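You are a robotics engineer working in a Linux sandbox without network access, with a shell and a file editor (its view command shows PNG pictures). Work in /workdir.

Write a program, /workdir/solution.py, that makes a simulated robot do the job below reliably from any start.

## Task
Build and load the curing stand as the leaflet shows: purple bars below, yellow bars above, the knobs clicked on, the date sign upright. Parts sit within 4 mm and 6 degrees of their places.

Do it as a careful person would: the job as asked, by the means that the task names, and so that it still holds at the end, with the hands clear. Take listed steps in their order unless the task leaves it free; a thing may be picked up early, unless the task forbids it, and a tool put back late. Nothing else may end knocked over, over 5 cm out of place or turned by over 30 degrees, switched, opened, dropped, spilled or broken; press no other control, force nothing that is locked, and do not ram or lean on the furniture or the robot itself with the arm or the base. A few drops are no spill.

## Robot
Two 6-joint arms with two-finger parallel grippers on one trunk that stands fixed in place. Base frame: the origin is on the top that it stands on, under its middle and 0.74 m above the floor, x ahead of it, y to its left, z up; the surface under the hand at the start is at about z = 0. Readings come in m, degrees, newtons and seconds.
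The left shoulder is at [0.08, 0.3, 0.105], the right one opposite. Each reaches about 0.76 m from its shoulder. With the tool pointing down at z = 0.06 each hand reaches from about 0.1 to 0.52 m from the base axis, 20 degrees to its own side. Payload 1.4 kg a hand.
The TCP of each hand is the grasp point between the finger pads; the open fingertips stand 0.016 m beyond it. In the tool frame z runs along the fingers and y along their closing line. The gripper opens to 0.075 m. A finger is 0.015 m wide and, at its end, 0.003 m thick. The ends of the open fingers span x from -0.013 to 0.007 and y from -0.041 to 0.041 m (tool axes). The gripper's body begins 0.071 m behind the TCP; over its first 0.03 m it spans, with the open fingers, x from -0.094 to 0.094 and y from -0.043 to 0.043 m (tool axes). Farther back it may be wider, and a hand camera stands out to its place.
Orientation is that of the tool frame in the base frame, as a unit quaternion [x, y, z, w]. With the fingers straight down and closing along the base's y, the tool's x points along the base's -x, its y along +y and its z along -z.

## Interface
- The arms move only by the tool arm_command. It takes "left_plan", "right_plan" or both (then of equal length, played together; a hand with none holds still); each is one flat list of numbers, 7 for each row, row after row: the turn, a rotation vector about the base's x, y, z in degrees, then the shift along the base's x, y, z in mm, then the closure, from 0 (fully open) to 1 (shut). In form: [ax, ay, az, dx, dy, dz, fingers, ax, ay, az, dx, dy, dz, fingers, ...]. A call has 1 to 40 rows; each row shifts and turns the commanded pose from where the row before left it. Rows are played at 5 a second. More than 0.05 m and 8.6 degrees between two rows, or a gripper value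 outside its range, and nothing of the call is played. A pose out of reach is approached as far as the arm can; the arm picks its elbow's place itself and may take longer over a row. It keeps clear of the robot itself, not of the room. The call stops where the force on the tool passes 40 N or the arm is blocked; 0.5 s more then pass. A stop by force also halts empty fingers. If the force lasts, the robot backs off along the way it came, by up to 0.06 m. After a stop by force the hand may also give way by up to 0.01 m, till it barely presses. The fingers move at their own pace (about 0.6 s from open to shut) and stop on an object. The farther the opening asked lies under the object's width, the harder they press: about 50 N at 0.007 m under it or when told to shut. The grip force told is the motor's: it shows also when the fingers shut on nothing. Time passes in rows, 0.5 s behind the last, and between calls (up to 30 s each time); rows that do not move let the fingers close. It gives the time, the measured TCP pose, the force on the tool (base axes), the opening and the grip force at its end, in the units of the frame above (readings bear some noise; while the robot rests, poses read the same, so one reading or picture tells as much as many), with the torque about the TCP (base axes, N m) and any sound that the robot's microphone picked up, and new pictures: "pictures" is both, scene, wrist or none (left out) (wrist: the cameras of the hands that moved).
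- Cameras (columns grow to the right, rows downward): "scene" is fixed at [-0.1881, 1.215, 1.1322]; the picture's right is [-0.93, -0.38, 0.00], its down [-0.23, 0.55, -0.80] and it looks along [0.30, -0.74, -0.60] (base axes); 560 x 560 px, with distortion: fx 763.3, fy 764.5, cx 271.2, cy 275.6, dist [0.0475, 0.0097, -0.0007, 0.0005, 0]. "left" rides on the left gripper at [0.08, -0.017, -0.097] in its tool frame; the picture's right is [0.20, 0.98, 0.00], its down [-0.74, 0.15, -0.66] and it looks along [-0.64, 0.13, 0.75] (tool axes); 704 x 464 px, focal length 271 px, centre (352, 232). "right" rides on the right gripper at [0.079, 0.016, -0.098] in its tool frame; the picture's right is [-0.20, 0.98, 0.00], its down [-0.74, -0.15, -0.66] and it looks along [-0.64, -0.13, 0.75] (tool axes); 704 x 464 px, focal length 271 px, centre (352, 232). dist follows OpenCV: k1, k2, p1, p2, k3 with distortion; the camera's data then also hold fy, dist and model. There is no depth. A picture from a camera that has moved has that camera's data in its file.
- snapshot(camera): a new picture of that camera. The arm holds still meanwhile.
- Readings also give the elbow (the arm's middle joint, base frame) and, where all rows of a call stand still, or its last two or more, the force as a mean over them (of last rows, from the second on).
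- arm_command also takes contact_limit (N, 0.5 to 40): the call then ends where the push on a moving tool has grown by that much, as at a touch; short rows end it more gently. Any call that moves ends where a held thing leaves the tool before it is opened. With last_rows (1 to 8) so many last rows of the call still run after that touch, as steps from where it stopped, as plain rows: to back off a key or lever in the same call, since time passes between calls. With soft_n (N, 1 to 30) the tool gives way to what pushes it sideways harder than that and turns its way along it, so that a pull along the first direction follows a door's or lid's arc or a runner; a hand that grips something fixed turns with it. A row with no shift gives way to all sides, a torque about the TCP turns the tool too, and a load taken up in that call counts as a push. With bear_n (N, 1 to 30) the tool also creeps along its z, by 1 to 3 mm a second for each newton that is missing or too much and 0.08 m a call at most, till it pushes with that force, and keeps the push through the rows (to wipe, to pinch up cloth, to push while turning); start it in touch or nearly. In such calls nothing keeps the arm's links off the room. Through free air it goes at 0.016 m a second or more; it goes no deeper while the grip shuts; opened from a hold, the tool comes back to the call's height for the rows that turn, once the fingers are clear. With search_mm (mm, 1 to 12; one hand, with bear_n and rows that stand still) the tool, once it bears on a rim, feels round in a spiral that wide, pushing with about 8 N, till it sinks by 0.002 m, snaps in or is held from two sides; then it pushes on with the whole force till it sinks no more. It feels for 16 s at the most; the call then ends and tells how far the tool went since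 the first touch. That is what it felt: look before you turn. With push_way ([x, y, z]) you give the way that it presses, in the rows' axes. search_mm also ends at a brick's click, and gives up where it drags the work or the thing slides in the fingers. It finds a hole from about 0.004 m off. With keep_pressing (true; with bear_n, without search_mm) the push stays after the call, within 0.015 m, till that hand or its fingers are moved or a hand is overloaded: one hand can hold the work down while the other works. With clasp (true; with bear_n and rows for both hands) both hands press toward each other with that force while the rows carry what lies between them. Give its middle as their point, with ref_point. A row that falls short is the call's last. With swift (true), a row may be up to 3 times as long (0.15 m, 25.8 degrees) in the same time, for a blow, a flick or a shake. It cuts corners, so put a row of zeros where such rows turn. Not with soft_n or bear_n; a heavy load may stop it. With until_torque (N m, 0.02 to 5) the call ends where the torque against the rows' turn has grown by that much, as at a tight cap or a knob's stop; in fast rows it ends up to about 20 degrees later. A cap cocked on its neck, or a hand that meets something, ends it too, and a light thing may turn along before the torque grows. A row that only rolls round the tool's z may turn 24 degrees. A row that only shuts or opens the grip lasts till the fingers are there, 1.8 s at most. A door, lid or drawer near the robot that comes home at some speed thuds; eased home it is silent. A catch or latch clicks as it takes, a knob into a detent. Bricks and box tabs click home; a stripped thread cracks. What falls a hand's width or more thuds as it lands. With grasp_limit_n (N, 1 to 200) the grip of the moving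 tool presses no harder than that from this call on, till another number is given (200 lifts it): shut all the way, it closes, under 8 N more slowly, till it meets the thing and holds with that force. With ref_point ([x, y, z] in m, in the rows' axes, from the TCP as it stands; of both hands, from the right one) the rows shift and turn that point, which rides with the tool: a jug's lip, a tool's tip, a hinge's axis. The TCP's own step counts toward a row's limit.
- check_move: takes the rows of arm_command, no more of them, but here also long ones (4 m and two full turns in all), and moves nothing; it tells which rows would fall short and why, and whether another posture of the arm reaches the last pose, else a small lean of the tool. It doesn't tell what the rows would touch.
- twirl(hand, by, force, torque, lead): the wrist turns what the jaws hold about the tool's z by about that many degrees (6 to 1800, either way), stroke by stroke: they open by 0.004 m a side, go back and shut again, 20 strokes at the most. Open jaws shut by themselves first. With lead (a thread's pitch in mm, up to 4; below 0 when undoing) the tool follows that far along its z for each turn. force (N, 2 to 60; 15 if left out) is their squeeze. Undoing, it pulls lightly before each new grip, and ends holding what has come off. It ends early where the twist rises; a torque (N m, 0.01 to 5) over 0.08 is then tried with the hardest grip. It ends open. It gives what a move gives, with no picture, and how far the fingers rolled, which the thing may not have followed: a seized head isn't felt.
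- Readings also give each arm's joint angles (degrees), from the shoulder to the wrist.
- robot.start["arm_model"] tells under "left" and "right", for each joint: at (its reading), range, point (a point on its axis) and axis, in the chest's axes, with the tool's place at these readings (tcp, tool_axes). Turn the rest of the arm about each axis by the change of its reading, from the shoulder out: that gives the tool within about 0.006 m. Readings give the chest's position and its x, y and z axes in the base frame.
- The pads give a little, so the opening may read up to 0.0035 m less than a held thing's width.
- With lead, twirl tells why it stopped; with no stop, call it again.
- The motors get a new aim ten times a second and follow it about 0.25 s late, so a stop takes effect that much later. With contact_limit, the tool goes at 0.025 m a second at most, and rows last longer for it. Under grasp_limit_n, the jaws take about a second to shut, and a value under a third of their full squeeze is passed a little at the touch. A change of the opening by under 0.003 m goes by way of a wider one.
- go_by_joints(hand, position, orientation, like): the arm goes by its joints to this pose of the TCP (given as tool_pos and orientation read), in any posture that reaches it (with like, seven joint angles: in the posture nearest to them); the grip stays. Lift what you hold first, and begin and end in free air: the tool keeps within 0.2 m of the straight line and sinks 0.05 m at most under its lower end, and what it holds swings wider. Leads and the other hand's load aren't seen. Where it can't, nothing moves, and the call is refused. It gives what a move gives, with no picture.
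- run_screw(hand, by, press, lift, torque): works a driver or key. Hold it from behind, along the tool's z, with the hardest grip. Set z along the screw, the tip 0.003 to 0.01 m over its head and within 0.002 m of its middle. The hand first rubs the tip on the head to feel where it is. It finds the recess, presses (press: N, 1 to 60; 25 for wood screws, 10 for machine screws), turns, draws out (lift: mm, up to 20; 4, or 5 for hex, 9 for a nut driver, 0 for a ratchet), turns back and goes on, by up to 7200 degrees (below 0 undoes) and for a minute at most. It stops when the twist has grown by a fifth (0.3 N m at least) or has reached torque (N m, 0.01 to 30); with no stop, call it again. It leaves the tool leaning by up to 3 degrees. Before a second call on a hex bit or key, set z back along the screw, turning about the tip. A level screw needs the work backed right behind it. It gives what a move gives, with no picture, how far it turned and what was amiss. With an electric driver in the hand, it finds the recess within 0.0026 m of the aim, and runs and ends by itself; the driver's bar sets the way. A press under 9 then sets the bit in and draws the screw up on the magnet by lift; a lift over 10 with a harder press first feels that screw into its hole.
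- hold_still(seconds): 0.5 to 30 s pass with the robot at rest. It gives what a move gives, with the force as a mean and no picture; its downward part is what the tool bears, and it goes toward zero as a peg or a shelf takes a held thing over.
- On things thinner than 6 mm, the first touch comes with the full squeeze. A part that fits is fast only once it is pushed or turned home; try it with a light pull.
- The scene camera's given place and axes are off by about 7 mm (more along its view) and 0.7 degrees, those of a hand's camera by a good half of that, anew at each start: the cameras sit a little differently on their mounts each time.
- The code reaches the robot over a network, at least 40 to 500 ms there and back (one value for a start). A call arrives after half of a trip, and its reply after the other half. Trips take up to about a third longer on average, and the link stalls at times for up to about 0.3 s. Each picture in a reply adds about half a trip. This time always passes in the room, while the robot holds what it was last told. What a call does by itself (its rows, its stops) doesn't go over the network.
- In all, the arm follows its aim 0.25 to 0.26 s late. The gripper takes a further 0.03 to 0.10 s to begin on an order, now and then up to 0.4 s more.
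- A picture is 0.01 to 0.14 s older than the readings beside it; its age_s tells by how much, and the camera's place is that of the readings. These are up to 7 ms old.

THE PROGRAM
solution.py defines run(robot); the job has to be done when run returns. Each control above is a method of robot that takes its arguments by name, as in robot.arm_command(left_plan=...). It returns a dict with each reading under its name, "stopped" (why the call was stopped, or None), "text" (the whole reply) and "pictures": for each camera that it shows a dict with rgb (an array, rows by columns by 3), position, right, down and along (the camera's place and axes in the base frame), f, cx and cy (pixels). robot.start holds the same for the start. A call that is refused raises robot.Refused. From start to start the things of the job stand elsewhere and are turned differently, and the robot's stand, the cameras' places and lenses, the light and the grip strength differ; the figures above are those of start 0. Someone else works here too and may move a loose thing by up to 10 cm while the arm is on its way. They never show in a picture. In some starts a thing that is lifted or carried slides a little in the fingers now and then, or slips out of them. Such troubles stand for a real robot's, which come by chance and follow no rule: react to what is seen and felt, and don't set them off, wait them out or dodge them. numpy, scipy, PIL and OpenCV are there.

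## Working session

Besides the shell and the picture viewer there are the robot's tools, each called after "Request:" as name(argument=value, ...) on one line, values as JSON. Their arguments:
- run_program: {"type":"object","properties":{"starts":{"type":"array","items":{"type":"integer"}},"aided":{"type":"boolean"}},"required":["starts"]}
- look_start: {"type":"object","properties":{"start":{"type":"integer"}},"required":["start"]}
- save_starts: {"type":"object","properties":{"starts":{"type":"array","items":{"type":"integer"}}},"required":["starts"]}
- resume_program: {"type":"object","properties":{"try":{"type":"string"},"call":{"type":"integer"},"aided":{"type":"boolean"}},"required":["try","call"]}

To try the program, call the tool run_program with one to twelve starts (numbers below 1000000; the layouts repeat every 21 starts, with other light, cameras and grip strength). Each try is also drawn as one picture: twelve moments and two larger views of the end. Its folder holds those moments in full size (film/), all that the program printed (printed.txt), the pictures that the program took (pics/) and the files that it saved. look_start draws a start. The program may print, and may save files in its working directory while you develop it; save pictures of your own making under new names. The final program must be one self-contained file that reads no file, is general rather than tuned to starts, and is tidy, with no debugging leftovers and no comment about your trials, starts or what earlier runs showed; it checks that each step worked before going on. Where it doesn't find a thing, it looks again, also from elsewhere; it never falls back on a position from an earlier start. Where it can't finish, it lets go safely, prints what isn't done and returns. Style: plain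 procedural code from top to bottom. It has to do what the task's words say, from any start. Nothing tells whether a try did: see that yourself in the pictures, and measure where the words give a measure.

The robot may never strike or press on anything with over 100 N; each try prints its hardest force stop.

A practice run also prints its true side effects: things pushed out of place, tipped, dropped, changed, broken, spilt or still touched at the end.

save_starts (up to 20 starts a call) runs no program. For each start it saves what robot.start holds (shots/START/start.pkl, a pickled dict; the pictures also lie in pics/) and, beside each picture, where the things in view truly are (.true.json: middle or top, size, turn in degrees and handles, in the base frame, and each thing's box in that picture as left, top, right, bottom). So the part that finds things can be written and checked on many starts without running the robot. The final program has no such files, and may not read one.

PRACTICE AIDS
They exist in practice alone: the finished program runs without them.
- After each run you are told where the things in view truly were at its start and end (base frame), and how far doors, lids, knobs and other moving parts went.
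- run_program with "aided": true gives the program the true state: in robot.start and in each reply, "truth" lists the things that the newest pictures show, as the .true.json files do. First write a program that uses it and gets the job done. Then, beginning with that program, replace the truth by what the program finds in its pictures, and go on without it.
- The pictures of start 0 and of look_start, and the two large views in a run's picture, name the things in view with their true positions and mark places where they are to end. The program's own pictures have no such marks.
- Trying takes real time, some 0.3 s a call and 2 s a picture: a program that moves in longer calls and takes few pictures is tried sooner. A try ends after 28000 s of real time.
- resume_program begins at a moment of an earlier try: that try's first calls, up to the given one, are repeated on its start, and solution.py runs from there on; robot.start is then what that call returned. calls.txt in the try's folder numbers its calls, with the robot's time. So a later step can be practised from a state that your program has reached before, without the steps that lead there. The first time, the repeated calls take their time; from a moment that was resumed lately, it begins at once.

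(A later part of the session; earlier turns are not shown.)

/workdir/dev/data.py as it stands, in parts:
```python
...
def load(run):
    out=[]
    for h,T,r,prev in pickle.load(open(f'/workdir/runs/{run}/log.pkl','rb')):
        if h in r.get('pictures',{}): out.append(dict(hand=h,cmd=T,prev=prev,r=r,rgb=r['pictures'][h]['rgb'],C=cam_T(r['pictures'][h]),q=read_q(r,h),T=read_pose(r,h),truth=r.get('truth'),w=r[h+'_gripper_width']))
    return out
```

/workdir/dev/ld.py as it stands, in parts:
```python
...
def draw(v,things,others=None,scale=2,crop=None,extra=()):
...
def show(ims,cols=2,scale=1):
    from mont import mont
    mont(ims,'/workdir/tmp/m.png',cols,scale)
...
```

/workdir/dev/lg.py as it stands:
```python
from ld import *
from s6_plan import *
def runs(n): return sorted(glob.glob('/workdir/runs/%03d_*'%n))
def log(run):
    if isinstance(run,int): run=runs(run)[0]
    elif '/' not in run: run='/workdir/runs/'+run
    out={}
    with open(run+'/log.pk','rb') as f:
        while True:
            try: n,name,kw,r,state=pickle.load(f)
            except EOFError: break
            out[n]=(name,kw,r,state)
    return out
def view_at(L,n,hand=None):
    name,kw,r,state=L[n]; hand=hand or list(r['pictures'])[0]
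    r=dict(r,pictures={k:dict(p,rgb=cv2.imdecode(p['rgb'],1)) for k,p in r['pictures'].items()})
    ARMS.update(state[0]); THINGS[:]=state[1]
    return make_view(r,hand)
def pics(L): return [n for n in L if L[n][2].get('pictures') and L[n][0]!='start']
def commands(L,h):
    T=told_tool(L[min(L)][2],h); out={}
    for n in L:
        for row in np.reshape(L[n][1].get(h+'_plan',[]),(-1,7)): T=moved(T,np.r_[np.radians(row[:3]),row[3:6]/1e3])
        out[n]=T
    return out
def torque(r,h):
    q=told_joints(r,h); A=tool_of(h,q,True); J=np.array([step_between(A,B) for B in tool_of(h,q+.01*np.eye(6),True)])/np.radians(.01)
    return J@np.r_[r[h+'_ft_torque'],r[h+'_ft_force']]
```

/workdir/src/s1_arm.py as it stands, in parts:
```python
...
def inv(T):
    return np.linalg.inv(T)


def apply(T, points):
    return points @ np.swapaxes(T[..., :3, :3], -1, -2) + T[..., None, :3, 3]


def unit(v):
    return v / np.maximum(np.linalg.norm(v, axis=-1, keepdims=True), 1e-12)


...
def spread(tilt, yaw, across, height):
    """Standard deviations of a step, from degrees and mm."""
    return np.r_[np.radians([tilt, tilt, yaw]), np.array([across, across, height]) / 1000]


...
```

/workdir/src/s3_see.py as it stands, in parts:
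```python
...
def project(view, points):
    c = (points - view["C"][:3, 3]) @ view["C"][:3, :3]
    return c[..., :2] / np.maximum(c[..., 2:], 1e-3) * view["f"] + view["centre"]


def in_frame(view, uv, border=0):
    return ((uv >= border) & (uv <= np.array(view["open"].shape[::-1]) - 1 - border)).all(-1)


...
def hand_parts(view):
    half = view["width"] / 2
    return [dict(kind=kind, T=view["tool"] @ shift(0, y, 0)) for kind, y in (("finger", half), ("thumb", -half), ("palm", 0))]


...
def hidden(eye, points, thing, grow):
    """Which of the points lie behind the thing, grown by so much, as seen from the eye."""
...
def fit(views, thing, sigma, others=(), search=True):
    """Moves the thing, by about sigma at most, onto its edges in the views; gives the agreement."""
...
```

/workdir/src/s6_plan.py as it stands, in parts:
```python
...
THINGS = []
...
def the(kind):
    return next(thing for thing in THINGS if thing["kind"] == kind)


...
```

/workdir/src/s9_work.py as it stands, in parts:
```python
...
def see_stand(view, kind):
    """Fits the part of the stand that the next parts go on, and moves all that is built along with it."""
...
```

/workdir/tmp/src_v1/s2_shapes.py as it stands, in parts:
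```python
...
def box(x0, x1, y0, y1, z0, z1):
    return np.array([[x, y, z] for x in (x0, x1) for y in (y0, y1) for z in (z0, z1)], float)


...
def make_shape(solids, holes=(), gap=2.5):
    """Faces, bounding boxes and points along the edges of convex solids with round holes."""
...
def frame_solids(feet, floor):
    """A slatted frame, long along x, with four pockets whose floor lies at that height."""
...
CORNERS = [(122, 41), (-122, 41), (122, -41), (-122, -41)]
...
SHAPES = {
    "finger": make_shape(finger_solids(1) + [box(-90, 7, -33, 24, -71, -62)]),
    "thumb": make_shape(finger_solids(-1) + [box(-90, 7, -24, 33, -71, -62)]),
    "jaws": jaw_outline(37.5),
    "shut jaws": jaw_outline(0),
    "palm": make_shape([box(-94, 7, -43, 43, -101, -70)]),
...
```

```bash
cd /workdir/dev; cat > v1.py <<'E'
from lg import *
L=log(12); print(pics(L))
ims=[]
for n in (516,525,529,536):
    v=view_at(L,n); ims.append(draw(v,[],scale=1.3))
show(ims,2)
for n in range(529,537):
    r=L[n][2]; print(n,L[n][0],r['t'],r['left_tool_pos'],r['left_gripper_width'],r.get('heard'),r['left_ft_force'])
for n in (525,529,536): print([ (t['centre'],t['yaw'],t['tilt']) for t in L[n][2]['truth'] if 'sign' in t['name']])
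E
python v1.py; ls ../runs/012_start37/film
```

```text
[317, 325, 328, 338, 341, 349, 352, 361, 363, 370, 373, 379, 381, 388, 394, 402, 408, 414, 416, 424, 428, 434, 437, 447, 453, 460, 463, 474, 480, 488, 492, 501, 507, 513, 516, 525, 529, 536, 545, 547, 551, 553, 555, 558, 561, 563, 567, 569, 571, 573, 576, 578, 582, 584, 588, 590, 592, 595, 598, 600, 604, 606, 608, 610, 613, 615, 619, 621, 625, 627, 629, 632, 635, 637, 641, 643, 645, 647, 650, 652, 656, 658, 662, 664, 666, 669, 671, 675, 677, 681, 683, 685, 687, 689, 691, 695, 697, 701, 703, 705, 708, 710, 714, 716, 720, 722, 724, 726, 729, 731]
529 arm_command 1779.0 [0.2257, 0.0739, 0.0783] 0.0028 None [-0.1, -0.2, -0.7]
530 arm_command 1783.5 [0.2251, 0.0752, 0.0795] 0.0028 None [0.5, 0.1, -0.3]
531 arm_command 1790.6 [0.2256, 0.0738, 0.0676] 0.0028 None [0.2, -0.1, -0.8]
532 arm_command 1793.4 [0.2256, 0.0739, 0.0678] 0.0028 None [-0.1, 0.7, 1.0]
533 arm_command 1794.5 [0.2261, 0.0745, 0.0676] 0.0028 None [-0.8, 1.8, -0.9]
534 arm_command 1796.1 [0.2261, 0.074, 0.0682] 0.018 None [-0.3, 0.9, 0.1]
535 arm_command 1798.0 [0.2262, 0.0741, 0.0944] 0.018 None [0.8, 0.2, -1.0]
536 arm_command 1799.0 [0.2262, 0.074, 0.0944] 0.018 None [0.5, -0.4, -0.3]
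[([0.242, 0.085, 0.075], -91.0, 13)]
[([0.24, 0.087, 0.054], -91.0, 13)]
[([0.213, 0.09, 0.002], -93.0, 90)]
00_856s.png
01_951s.png
02_1064s.png
03_1185s.png
04_1315s.png
05_1463s.png
06_1626s.png
07_1815s.png
08_2024s.png
09_2246s.png
10_2496s.png
11_2642s.png
```

View /workdir/tmp/m.png

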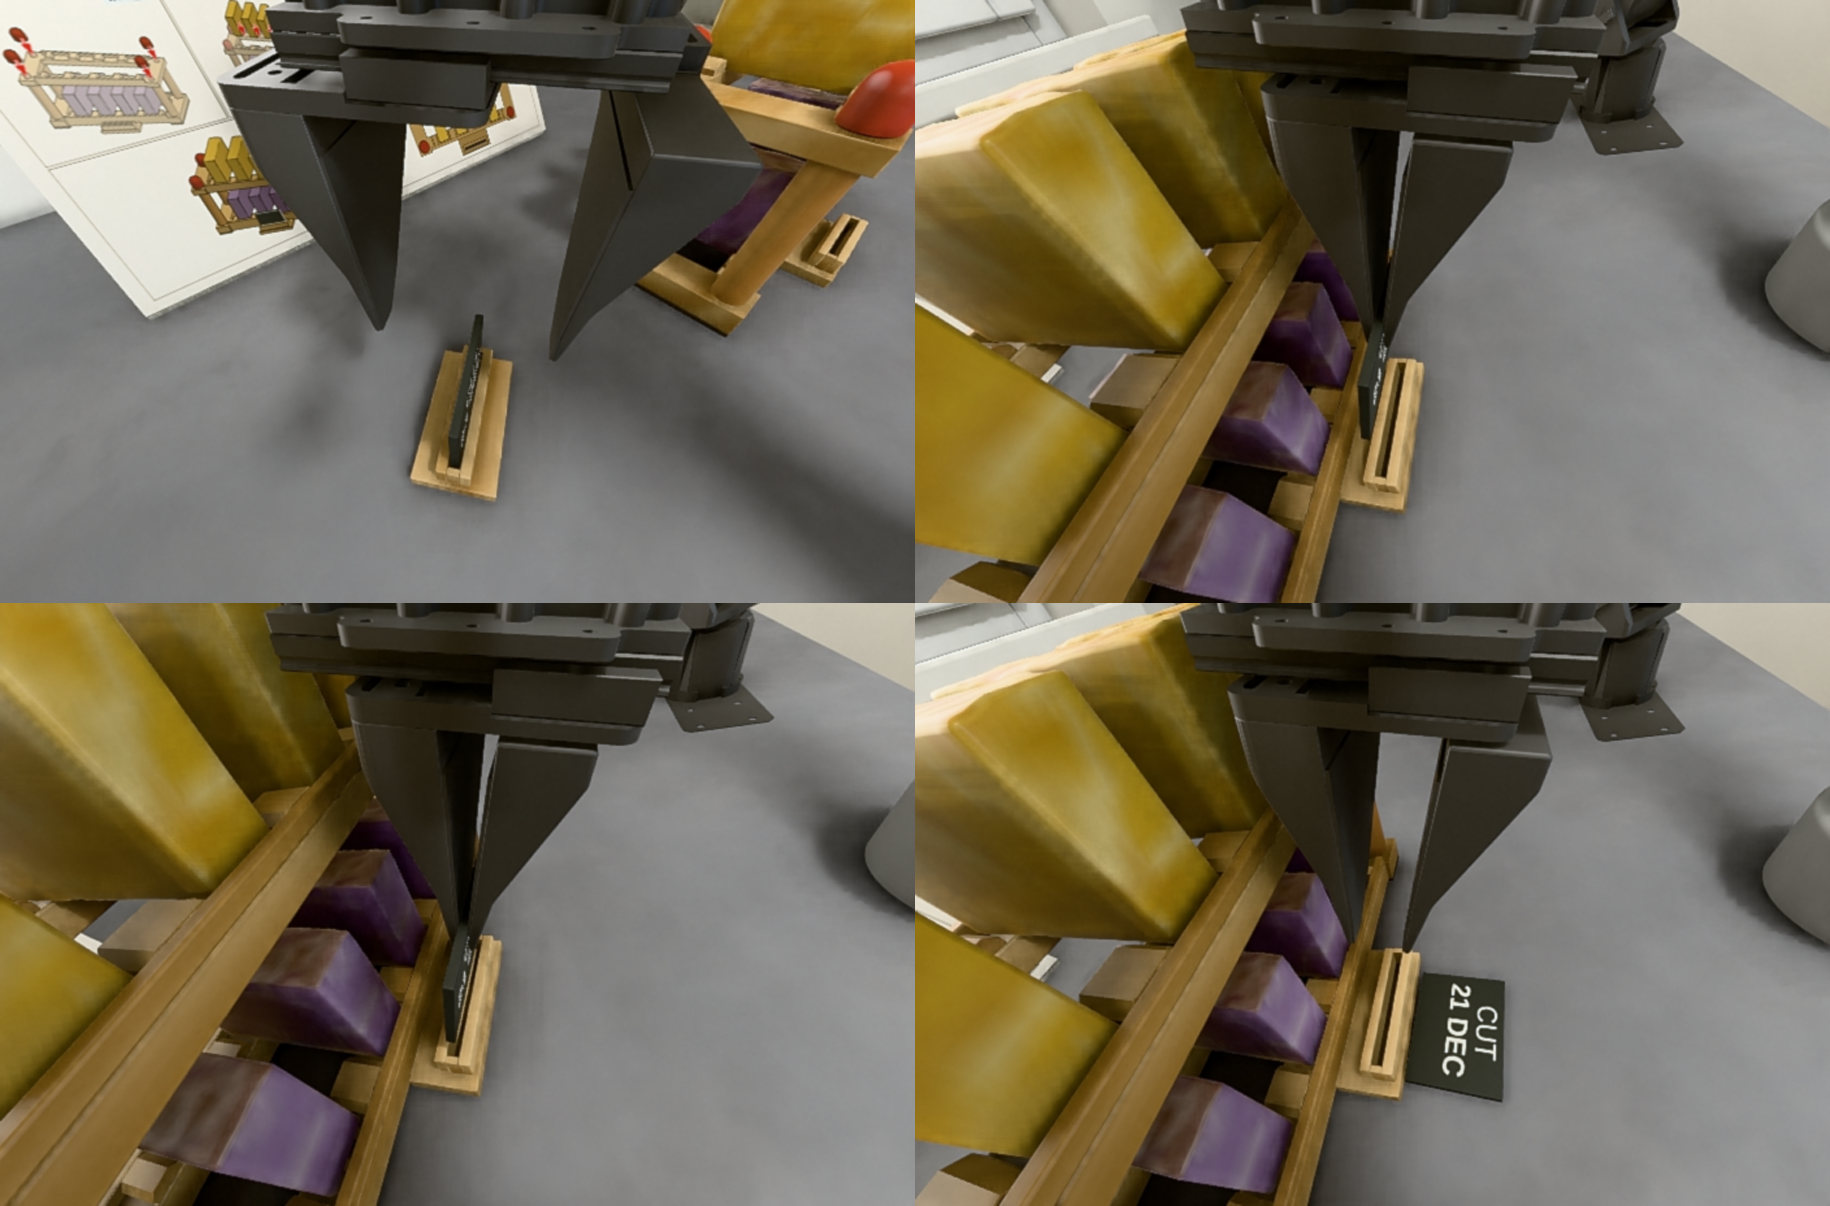

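View /workdir/runs/012_start37/film.png

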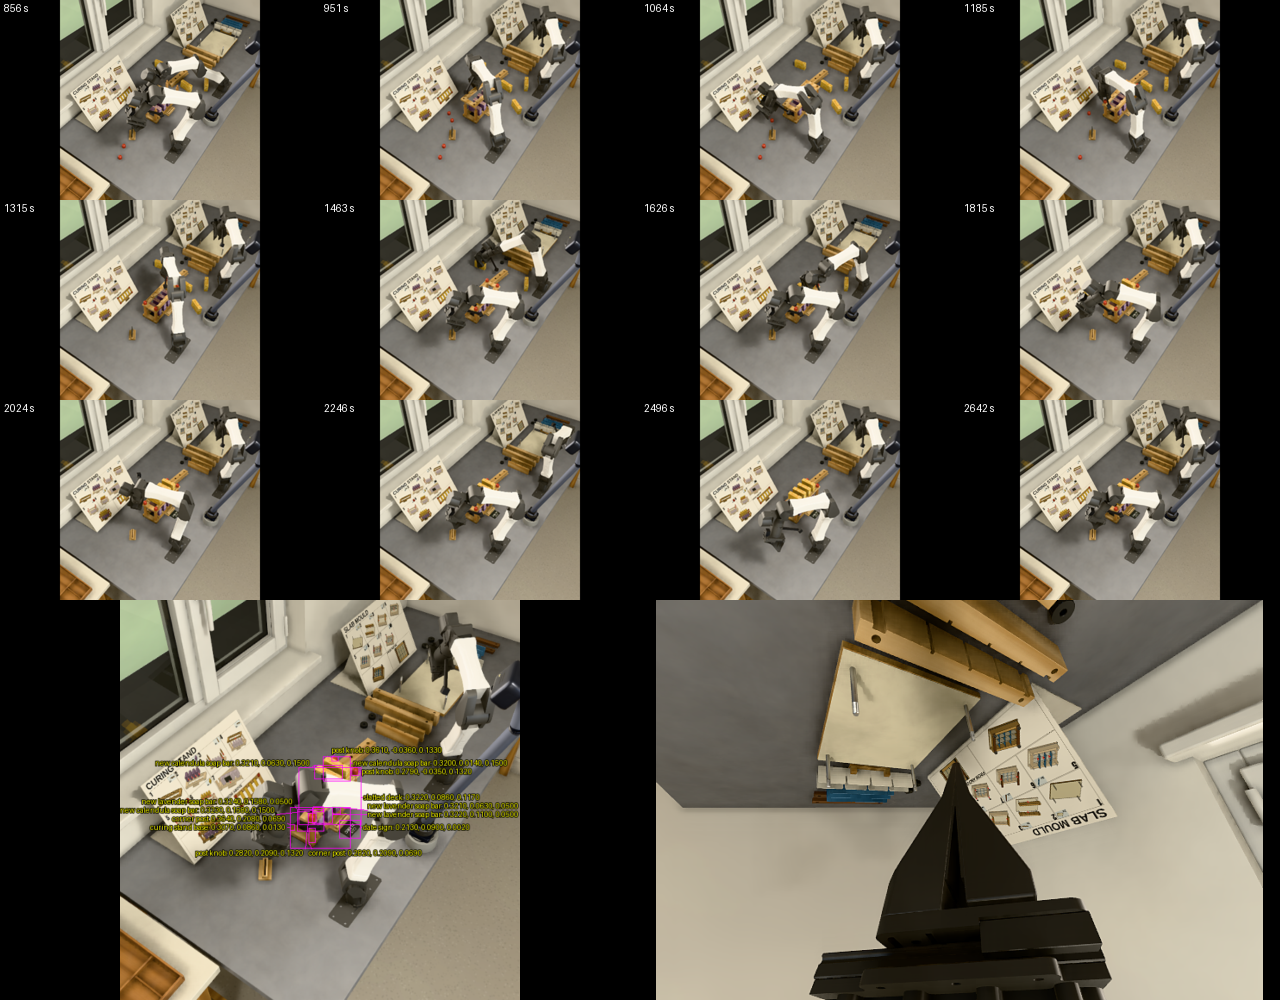

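```bash
cd /workdir/dev; cat > v2.py <<'E'
from lg import *
from s9_work import *
import s9_work as w
w.dbg=print
L=log(12)
ims=[]
for n,crop in ((536,(290,230,430,400)),(529,(290,220,430,390)),(516,(580,120,704,290))):
    v=view_at(L,n); see_stand(v,'base'); ims.append(draw(v,[the('base')],scale=5,crop=crop,others=[t for t in THINGS if t['kind']!='sign']+hand_parts(v)))
v=view_at(L,516); h=the('holder'); s=the('sign'); fit([v],h,spread(.1,2,3,.4),[s]); fit([v],s,spread(.1,2,3,.4),[h]); print(h['T'][:3,3],s['T'][:3,3]); ims.append(draw(v,[h,s],scale=5,crop=(290,230,430,400)))
show(ims,4)
E
python v2.py
```

```text
  stand base 0.90 324 [-0.04  0.   -0.08] [ 0.   -0.02  0.02] doubt [0.1  0.11 0.25]
  stand base 0.83 274 [0.48 0.11 0.07] [-0.   -0.04  0.16] doubt [0.09 0.06 0.19]
  stand base 0.85 277 [1.29 2.55 0.37] [ 0.15 -0.04  1.44] doubt [0.12 0.82 0.46]
[ 0.32  0.38 -0.  ] [0.32 0.38 0.01]
```

View /workdir/tmp/m.png

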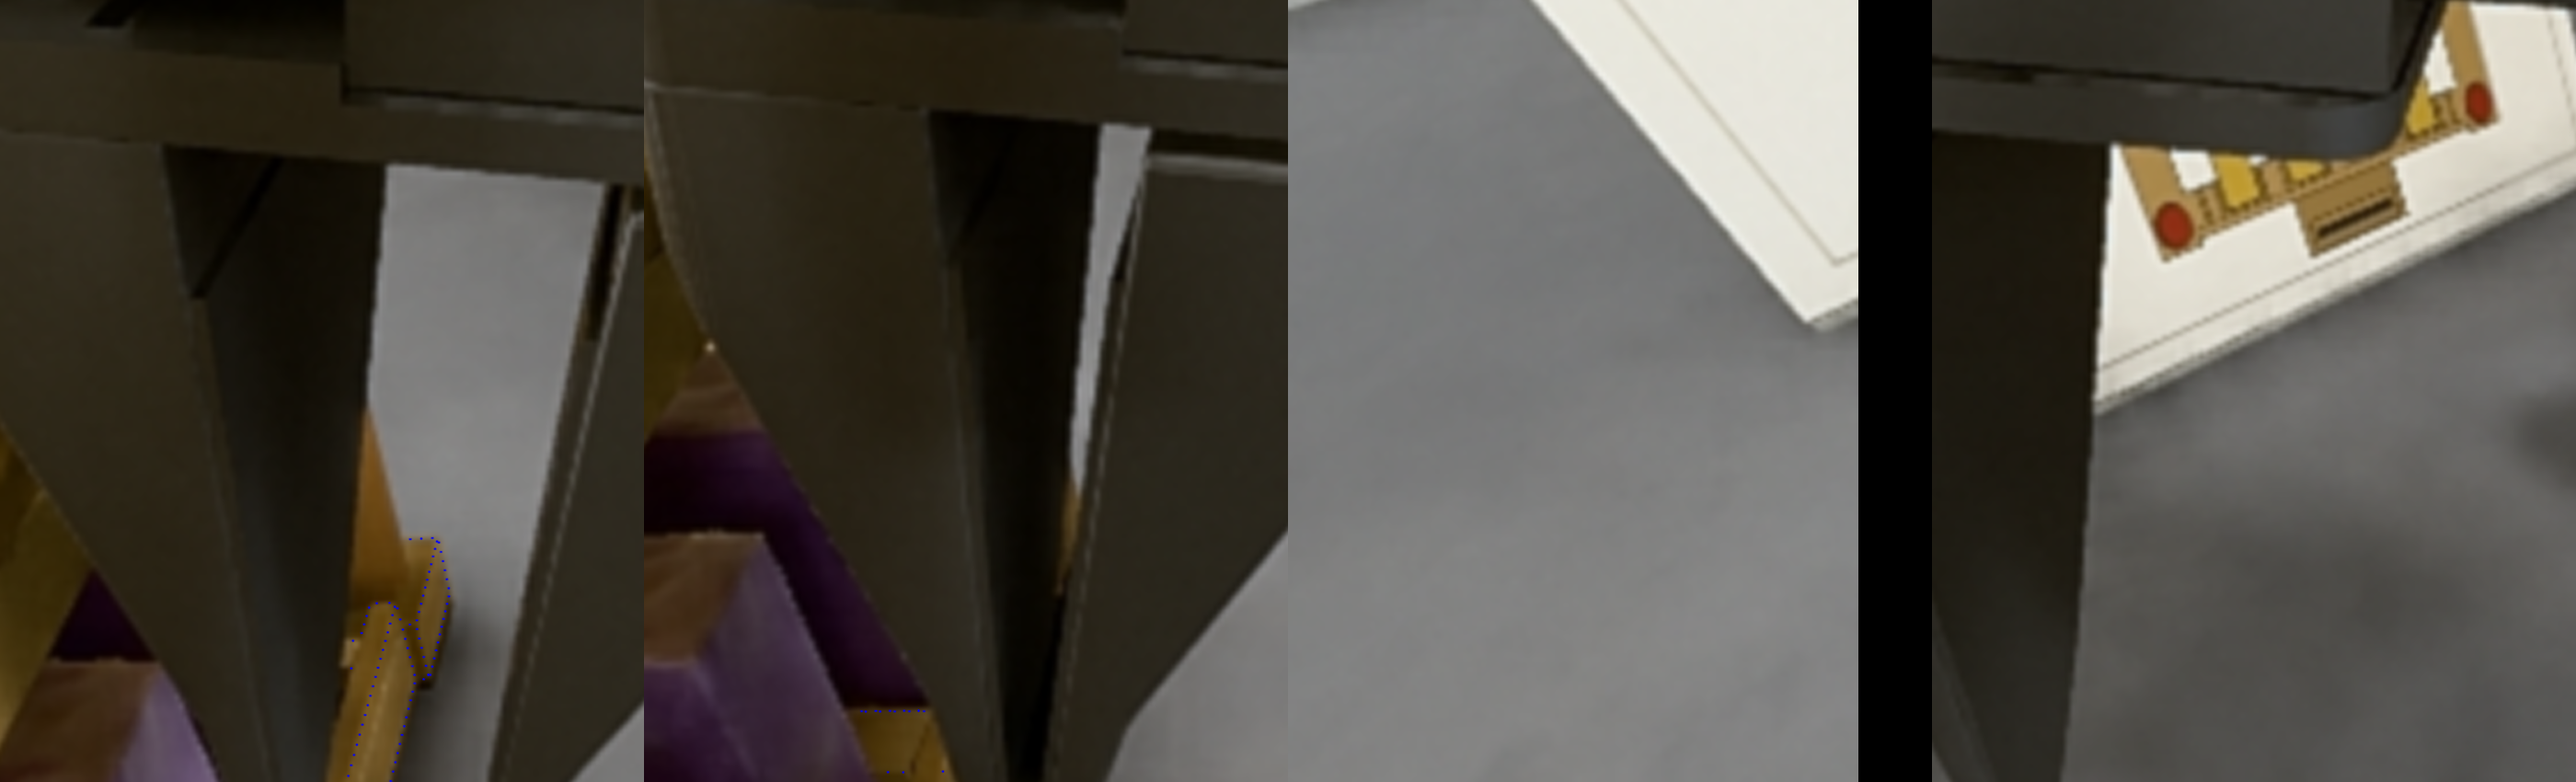

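```bash
cd /workdir/dev; cat mont.py; python -c "
from lg import *
L=log(12); v=view_at(L,536); print(v['image'].shape,v['f'],v['centre'])
v=view_at(L,517-1); print(v['image'].shape,v['f'],v['centre'])"
```

```text
import sys,cv2,numpy as np
def mont(files,out,cols=2,scale=1.0,rot=True,crop=None):
    ims=[]
    for f in files:
        im=cv2.imread(f) if isinstance(f,str) else f
        if crop: im=im[crop[1]:crop[3],crop[0]:crop[2]]
        if rot: im=im[::-1,::-1]
        if scale!=1: im=cv2.resize(im,None,fx=scale,fy=scale,interpolation=cv2.INTER_CUBIC if scale>1 else cv2.INTER_AREA)
        im=np.ascontiguousarray(im)
        if isinstance(f,str): cv2.putText(im,f.split('/')[-1][:-4],(4,14),0,0.5,(0,255,255),1)
        ims.append(im)
    h=max(i.shape[0] for i in ims); w=max(i.shape[1] for i in ims)
    rows=(len(ims)+cols-1)//cols
    M=np.zeros((h*rows,w*cols,3),np.uint8)
    for k,im in enumerate(ims): M[h*(k//cols):h*(k//cols)+im.shape[0],w*(k%cols):w*(k%cols)+im.shape[1]]=im
    cv2.imwrite(out,M)
if __name__=='__main__':
    import glob
    run=glob.glob(f'/workdir/runs/{int(sys.argv[1]):03d}_*')[0]
    cols=int(sys.argv[2]); scale=float(sys.argv[3])
    files=[f for n in sys.argv[4:] for f in sorted(glob.glob(f'{run}/pics/{int(n):03d}_*.png'))]
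    mont(files,'/workdir/tmp/m.png',cols,scale,rot=not any('scene' in f for f in files))
(464, 704, 3) 270.8 [351.5 231.5]
(464, 704, 3) 270.8 [351.5 231.5]
```

```bash
cd /workdir/dev; sed -i 's/((536,(290,230,430,400)),(529,(290,220,430,390)),(516,(580,120,704,290)))/((536,(300,70,400,210)),(529,(310,70,410,210)),(516,(10,200,110,340)))/; s/scale=5,crop=(290,230,430,400)/scale=5,crop=(300,70,400,210)/' v2.py; python v2.py
```

```text
  stand base 0.90 324 [-0.04  0.   -0.08] [ 0.   -0.02  0.02] doubt [0.1  0.11 0.25]
  stand base 0.83 274 [0.48 0.11 0.07] [-0.   -0.04  0.16] doubt [0.09 0.06 0.19]
  stand base 0.85 277 [1.29 2.55 0.37] [ 0.15 -0.04  1.44] doubt [0.12 0.82 0.46]
[ 0.32  0.38 -0.  ] [0.32 0.38 0.01]
```

View /workdir/tmp/m.png

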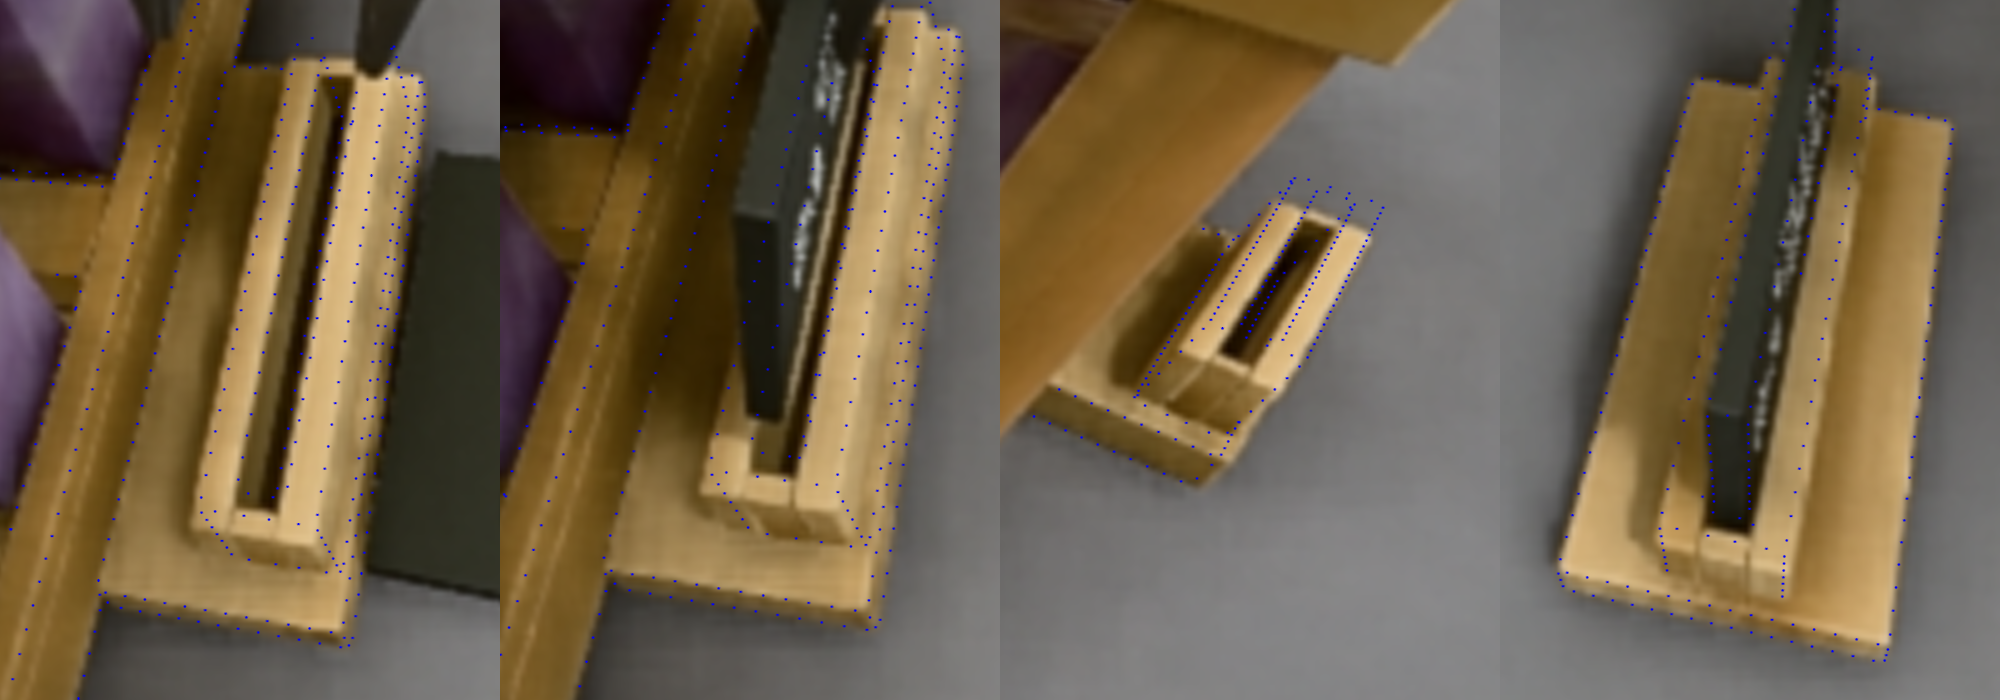

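```bash
cd /workdir/dev; cat > v3.py <<'E'
from lg import *
from s9_work import *
from scipy.optimize import minimize
from scipy.ndimage import map_coordinates
SHAPES['base']=make_shape(frame_solids(4.3, 20)+[box(-40, 40, -84, -52, 0.5, 7.5)],[(x, y, 20, 6.2) for x, y in CORNERS])
V=[]
for run in (9,10,11,12):
    L=log(run)
    for n in pics(L):
        if n>540: continue
        st=L[n][3]
        if not st or not st[1]: continue
        try: v=view_at(L,n)
        except Exception as e: continue
        b=the('base'); c=apply(b['T'],np.array([[-.036,-.076,.022],[.036,-.076,.022],[0,-.076,.022]])); d=np.linalg.norm(c[2]-v['C'][:3,3])
        if d>0.24 or not in_frame(v,project(v,c),10).all(): continue
        oth=[t for t in THINGS if t is not b and t['kind']!='sign']+hand_parts(v)
        if any(hidden(v['C'][:3,3],c,t,.002).any() for t in oth): continue
        if any('grip' in t and 'place' not in t for t in THINGS) and n<513: continue
        b=dict(b); fit([v],b,spread(.15,.4,1.5,.8),oth)
        if b['match']>.75 and b['shown']>200: V.append((v,b['T'],run,n)); print(run,n,'%.2f'%b['match'],b['shown'],(inv(b['T'])@v['C'])[:3,3]*1e3)
pickle.dump([(v['image'],v['C'],v['f'],v['centre'],T,r,n) for v,T,r,n in V],open('../tmp/slotviews.pk','wb'))
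E
python v3.py
```

```text
9 119 0.85 505 [  84.67 -101.35  206.32]
9 125 0.91 429 [  86.29 -102.26  166.84]
9 132 0.91 441 [  85.7  -101.05  198.26]
```

```bash
cd /workdir/dev; cat > v3.py <<'E'
from lg import *
from s9_work import *
from scipy.optimize import minimize
from scipy.ndimage import map_coordinates
SHAPES['base']=make_shape(frame_solids(4.3, 20)+[box(-40, 40, -84, -52, 0.5, 7.5)],[(x, y, 20, 6.2) for x, y in CORNERS])
V=[]
for run in (9,10,11,12):
    L=log(run)
    for n in pics(L):
        if n>540: continue
        st=L[n][3]
        if not st or not st[1]: continue
        try: v=view_at(L,n)
        except Exception as e: continue
        b=the('base'); c=apply(b['T'],np.array([[-.03,-.076,.022],[.03,-.076,.022],[0,-.076,.022]])); d=np.linalg.norm(c[2]-v['C'][:3,3])
        if d>0.27 or not in_frame(v,project(v,c),10).all(): continue
        oth=[t for t in THINGS if t is not b]+hand_parts(v)
        if n==536: oth=[t for t in oth if t['kind']!='sign']
        if np.any([hidden(v['C'][:3,3],c,t,.001) for t in oth],0).sum()>1 and n<520: continue
        b=dict(b); fit([v],b,spread(.15,.4,1.5,.8),oth)
        if b['match']>.7 and b['shown']>150: V.append((v,b['T'],oth,run,n)); print(run,n,'%.2f'%b['match'],b['shown'],(inv(b['T'])@v['C'])[:3,3]*1e3)
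pickle.dump(V,open('../tmp/slotviews.pk','wb'))
E
python v3.py
```

```text
9 89 0.93 495 [-111.41 -222.9   187.36]
9 119 0.85 505 [  84.66 -101.35  206.32]
9 125 0.91 429 [  86.29 -102.26  166.83]
9 132 0.91 441 [  85.7  -101.05  198.26]
10 142 0.91 413 [ 181.28 -108.61  213.9 ]
10 147 0.96 383 [ 180.89 -110.16  190.77]
10 154 0.95 386 [ 179.9  -109.5   191.22]
10 159 0.96 394 [ 179.53 -110.02  214.02]
12 525 0.76 182 [ -78.25 -118.41  187.61]
12 529 0.92 161 [ -80.52 -120.58  166.72]
12 536 0.94 242 [ -77.36 -119.5   186.09]
```

```bash
cd /workdir/dev; cat > v4.py <<'E'
from lg import *
from s9_work import *
from scipy.optimize import minimize
V=pickle.load(open('../tmp/slotviews.pk','rb'))
def solids(p):
    y,top,xo,xi,yo,yi,fl,px,py=p
    return [box(-xo,xo,y-yo,y-yi,fl,top),box(-xo,xo,y+yi,y+yo,fl,top),box(-xo,-xi,y-yi,y+yi,fl,top),box(xi,xo,y-yi,y+yi,fl,top),box(-px,px,py,-55,0.5,fl)]
def lines(p):
    y,top,xo,xi,yo,yi,fl,px,py=p; S=[]
    for x,w in ((xo,yo),(xi,yi)):
        S+=[[(-x,y+s*w,top),(x,y+s*w,top)] for s in (1,-1)]+[[(s*x,y-w,top),(s*x,y+w,top)] for s in (1,-1)]
    S+=[[(s*xo,y+t*yo,fl),(s*xo,y+t*yo,top)] for s in (1,-1) for t in (1,-1)]+[[(s*xo,y-yo,fl),(s*xo,y+yo,fl)] for s in (1,-1)]
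    S+=[[(s*px,py,fl),(s*px,-58,fl)] for s in (1,-1)]+[[(-px,py,fl),(px,py,fl)]]
    return np.array(S)/1e3
p0=np.array([-76,22,34,31,7,3,8,40,-85.])
t=np.linspace(.12,.88,10)[:,None,None]
def pts(p): S=lines(p); return (S[:,0]*(1-t)+S[:,1]*t).reshape(-1,3),np.tile(unit(S[:,1]-S[:,0]),(10,1))
SHAPES['slot']=make_shape(solids(p0))
vis=[]
for v,T,oth,r,n in V:
    P=apply(T,pts(p0)[0]); h=hidden(v['C'][:3,3],P,dict(kind='slot',T=T),-.0003)
    for o in oth: h|=hidden(v['C'][:3,3],P,o,.001)
    vis.append(~h)
def cost(p,blur):
    P,D=pts(p); c=0
    for (v,T,oth,r,n),ok in zip(V,vis):
        A=apply(T,P[ok]); uv=project(v,A); al=unit(project(v,A+1e-4*D[ok]@T[:3,:3].T)-uv); nn=al[:,::-1]*[-1,1]
        from scipy.ndimage import map_coordinates as mc
        f=lambda q: np.stack([mc(v['image'][...,k],q.T[::-1],order=1) for k in range(3)],1)
        g=np.linalg.norm(f(uv+blur*nn)-f(uv-blur*nn),axis=1); c-=np.sqrt(g).sum()
    return c
p=p0
for blur in (1.2,.7,.5):
    p=minimize(cost,p,args=(blur,),method='Powell',options=dict(xtol=.01,ftol=1e-5,direc=np.eye(9)*.5)).x; print(p)
SHAPES['slot']=make_shape(solids(p))
ims=[draw(v,[dict(kind='slot',T=T)],others=oth,scale=6,crop='auto') for v,T,oth,r,n in [V[i] for i in (0,2,5,8,9,10)]]
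show(ims,3)
E
python v4.py
```

```text
[-74.03  20.    33.96  30.97   7.81   2.64   8.58  40.17 -84.62]
[-74.02  19.97  33.95  31.02   7.86   2.71   8.51  40.15 -84.56]
[-74.01  19.95  33.95  31.03   7.87   2.72   8.56  40.19 -84.49]
```

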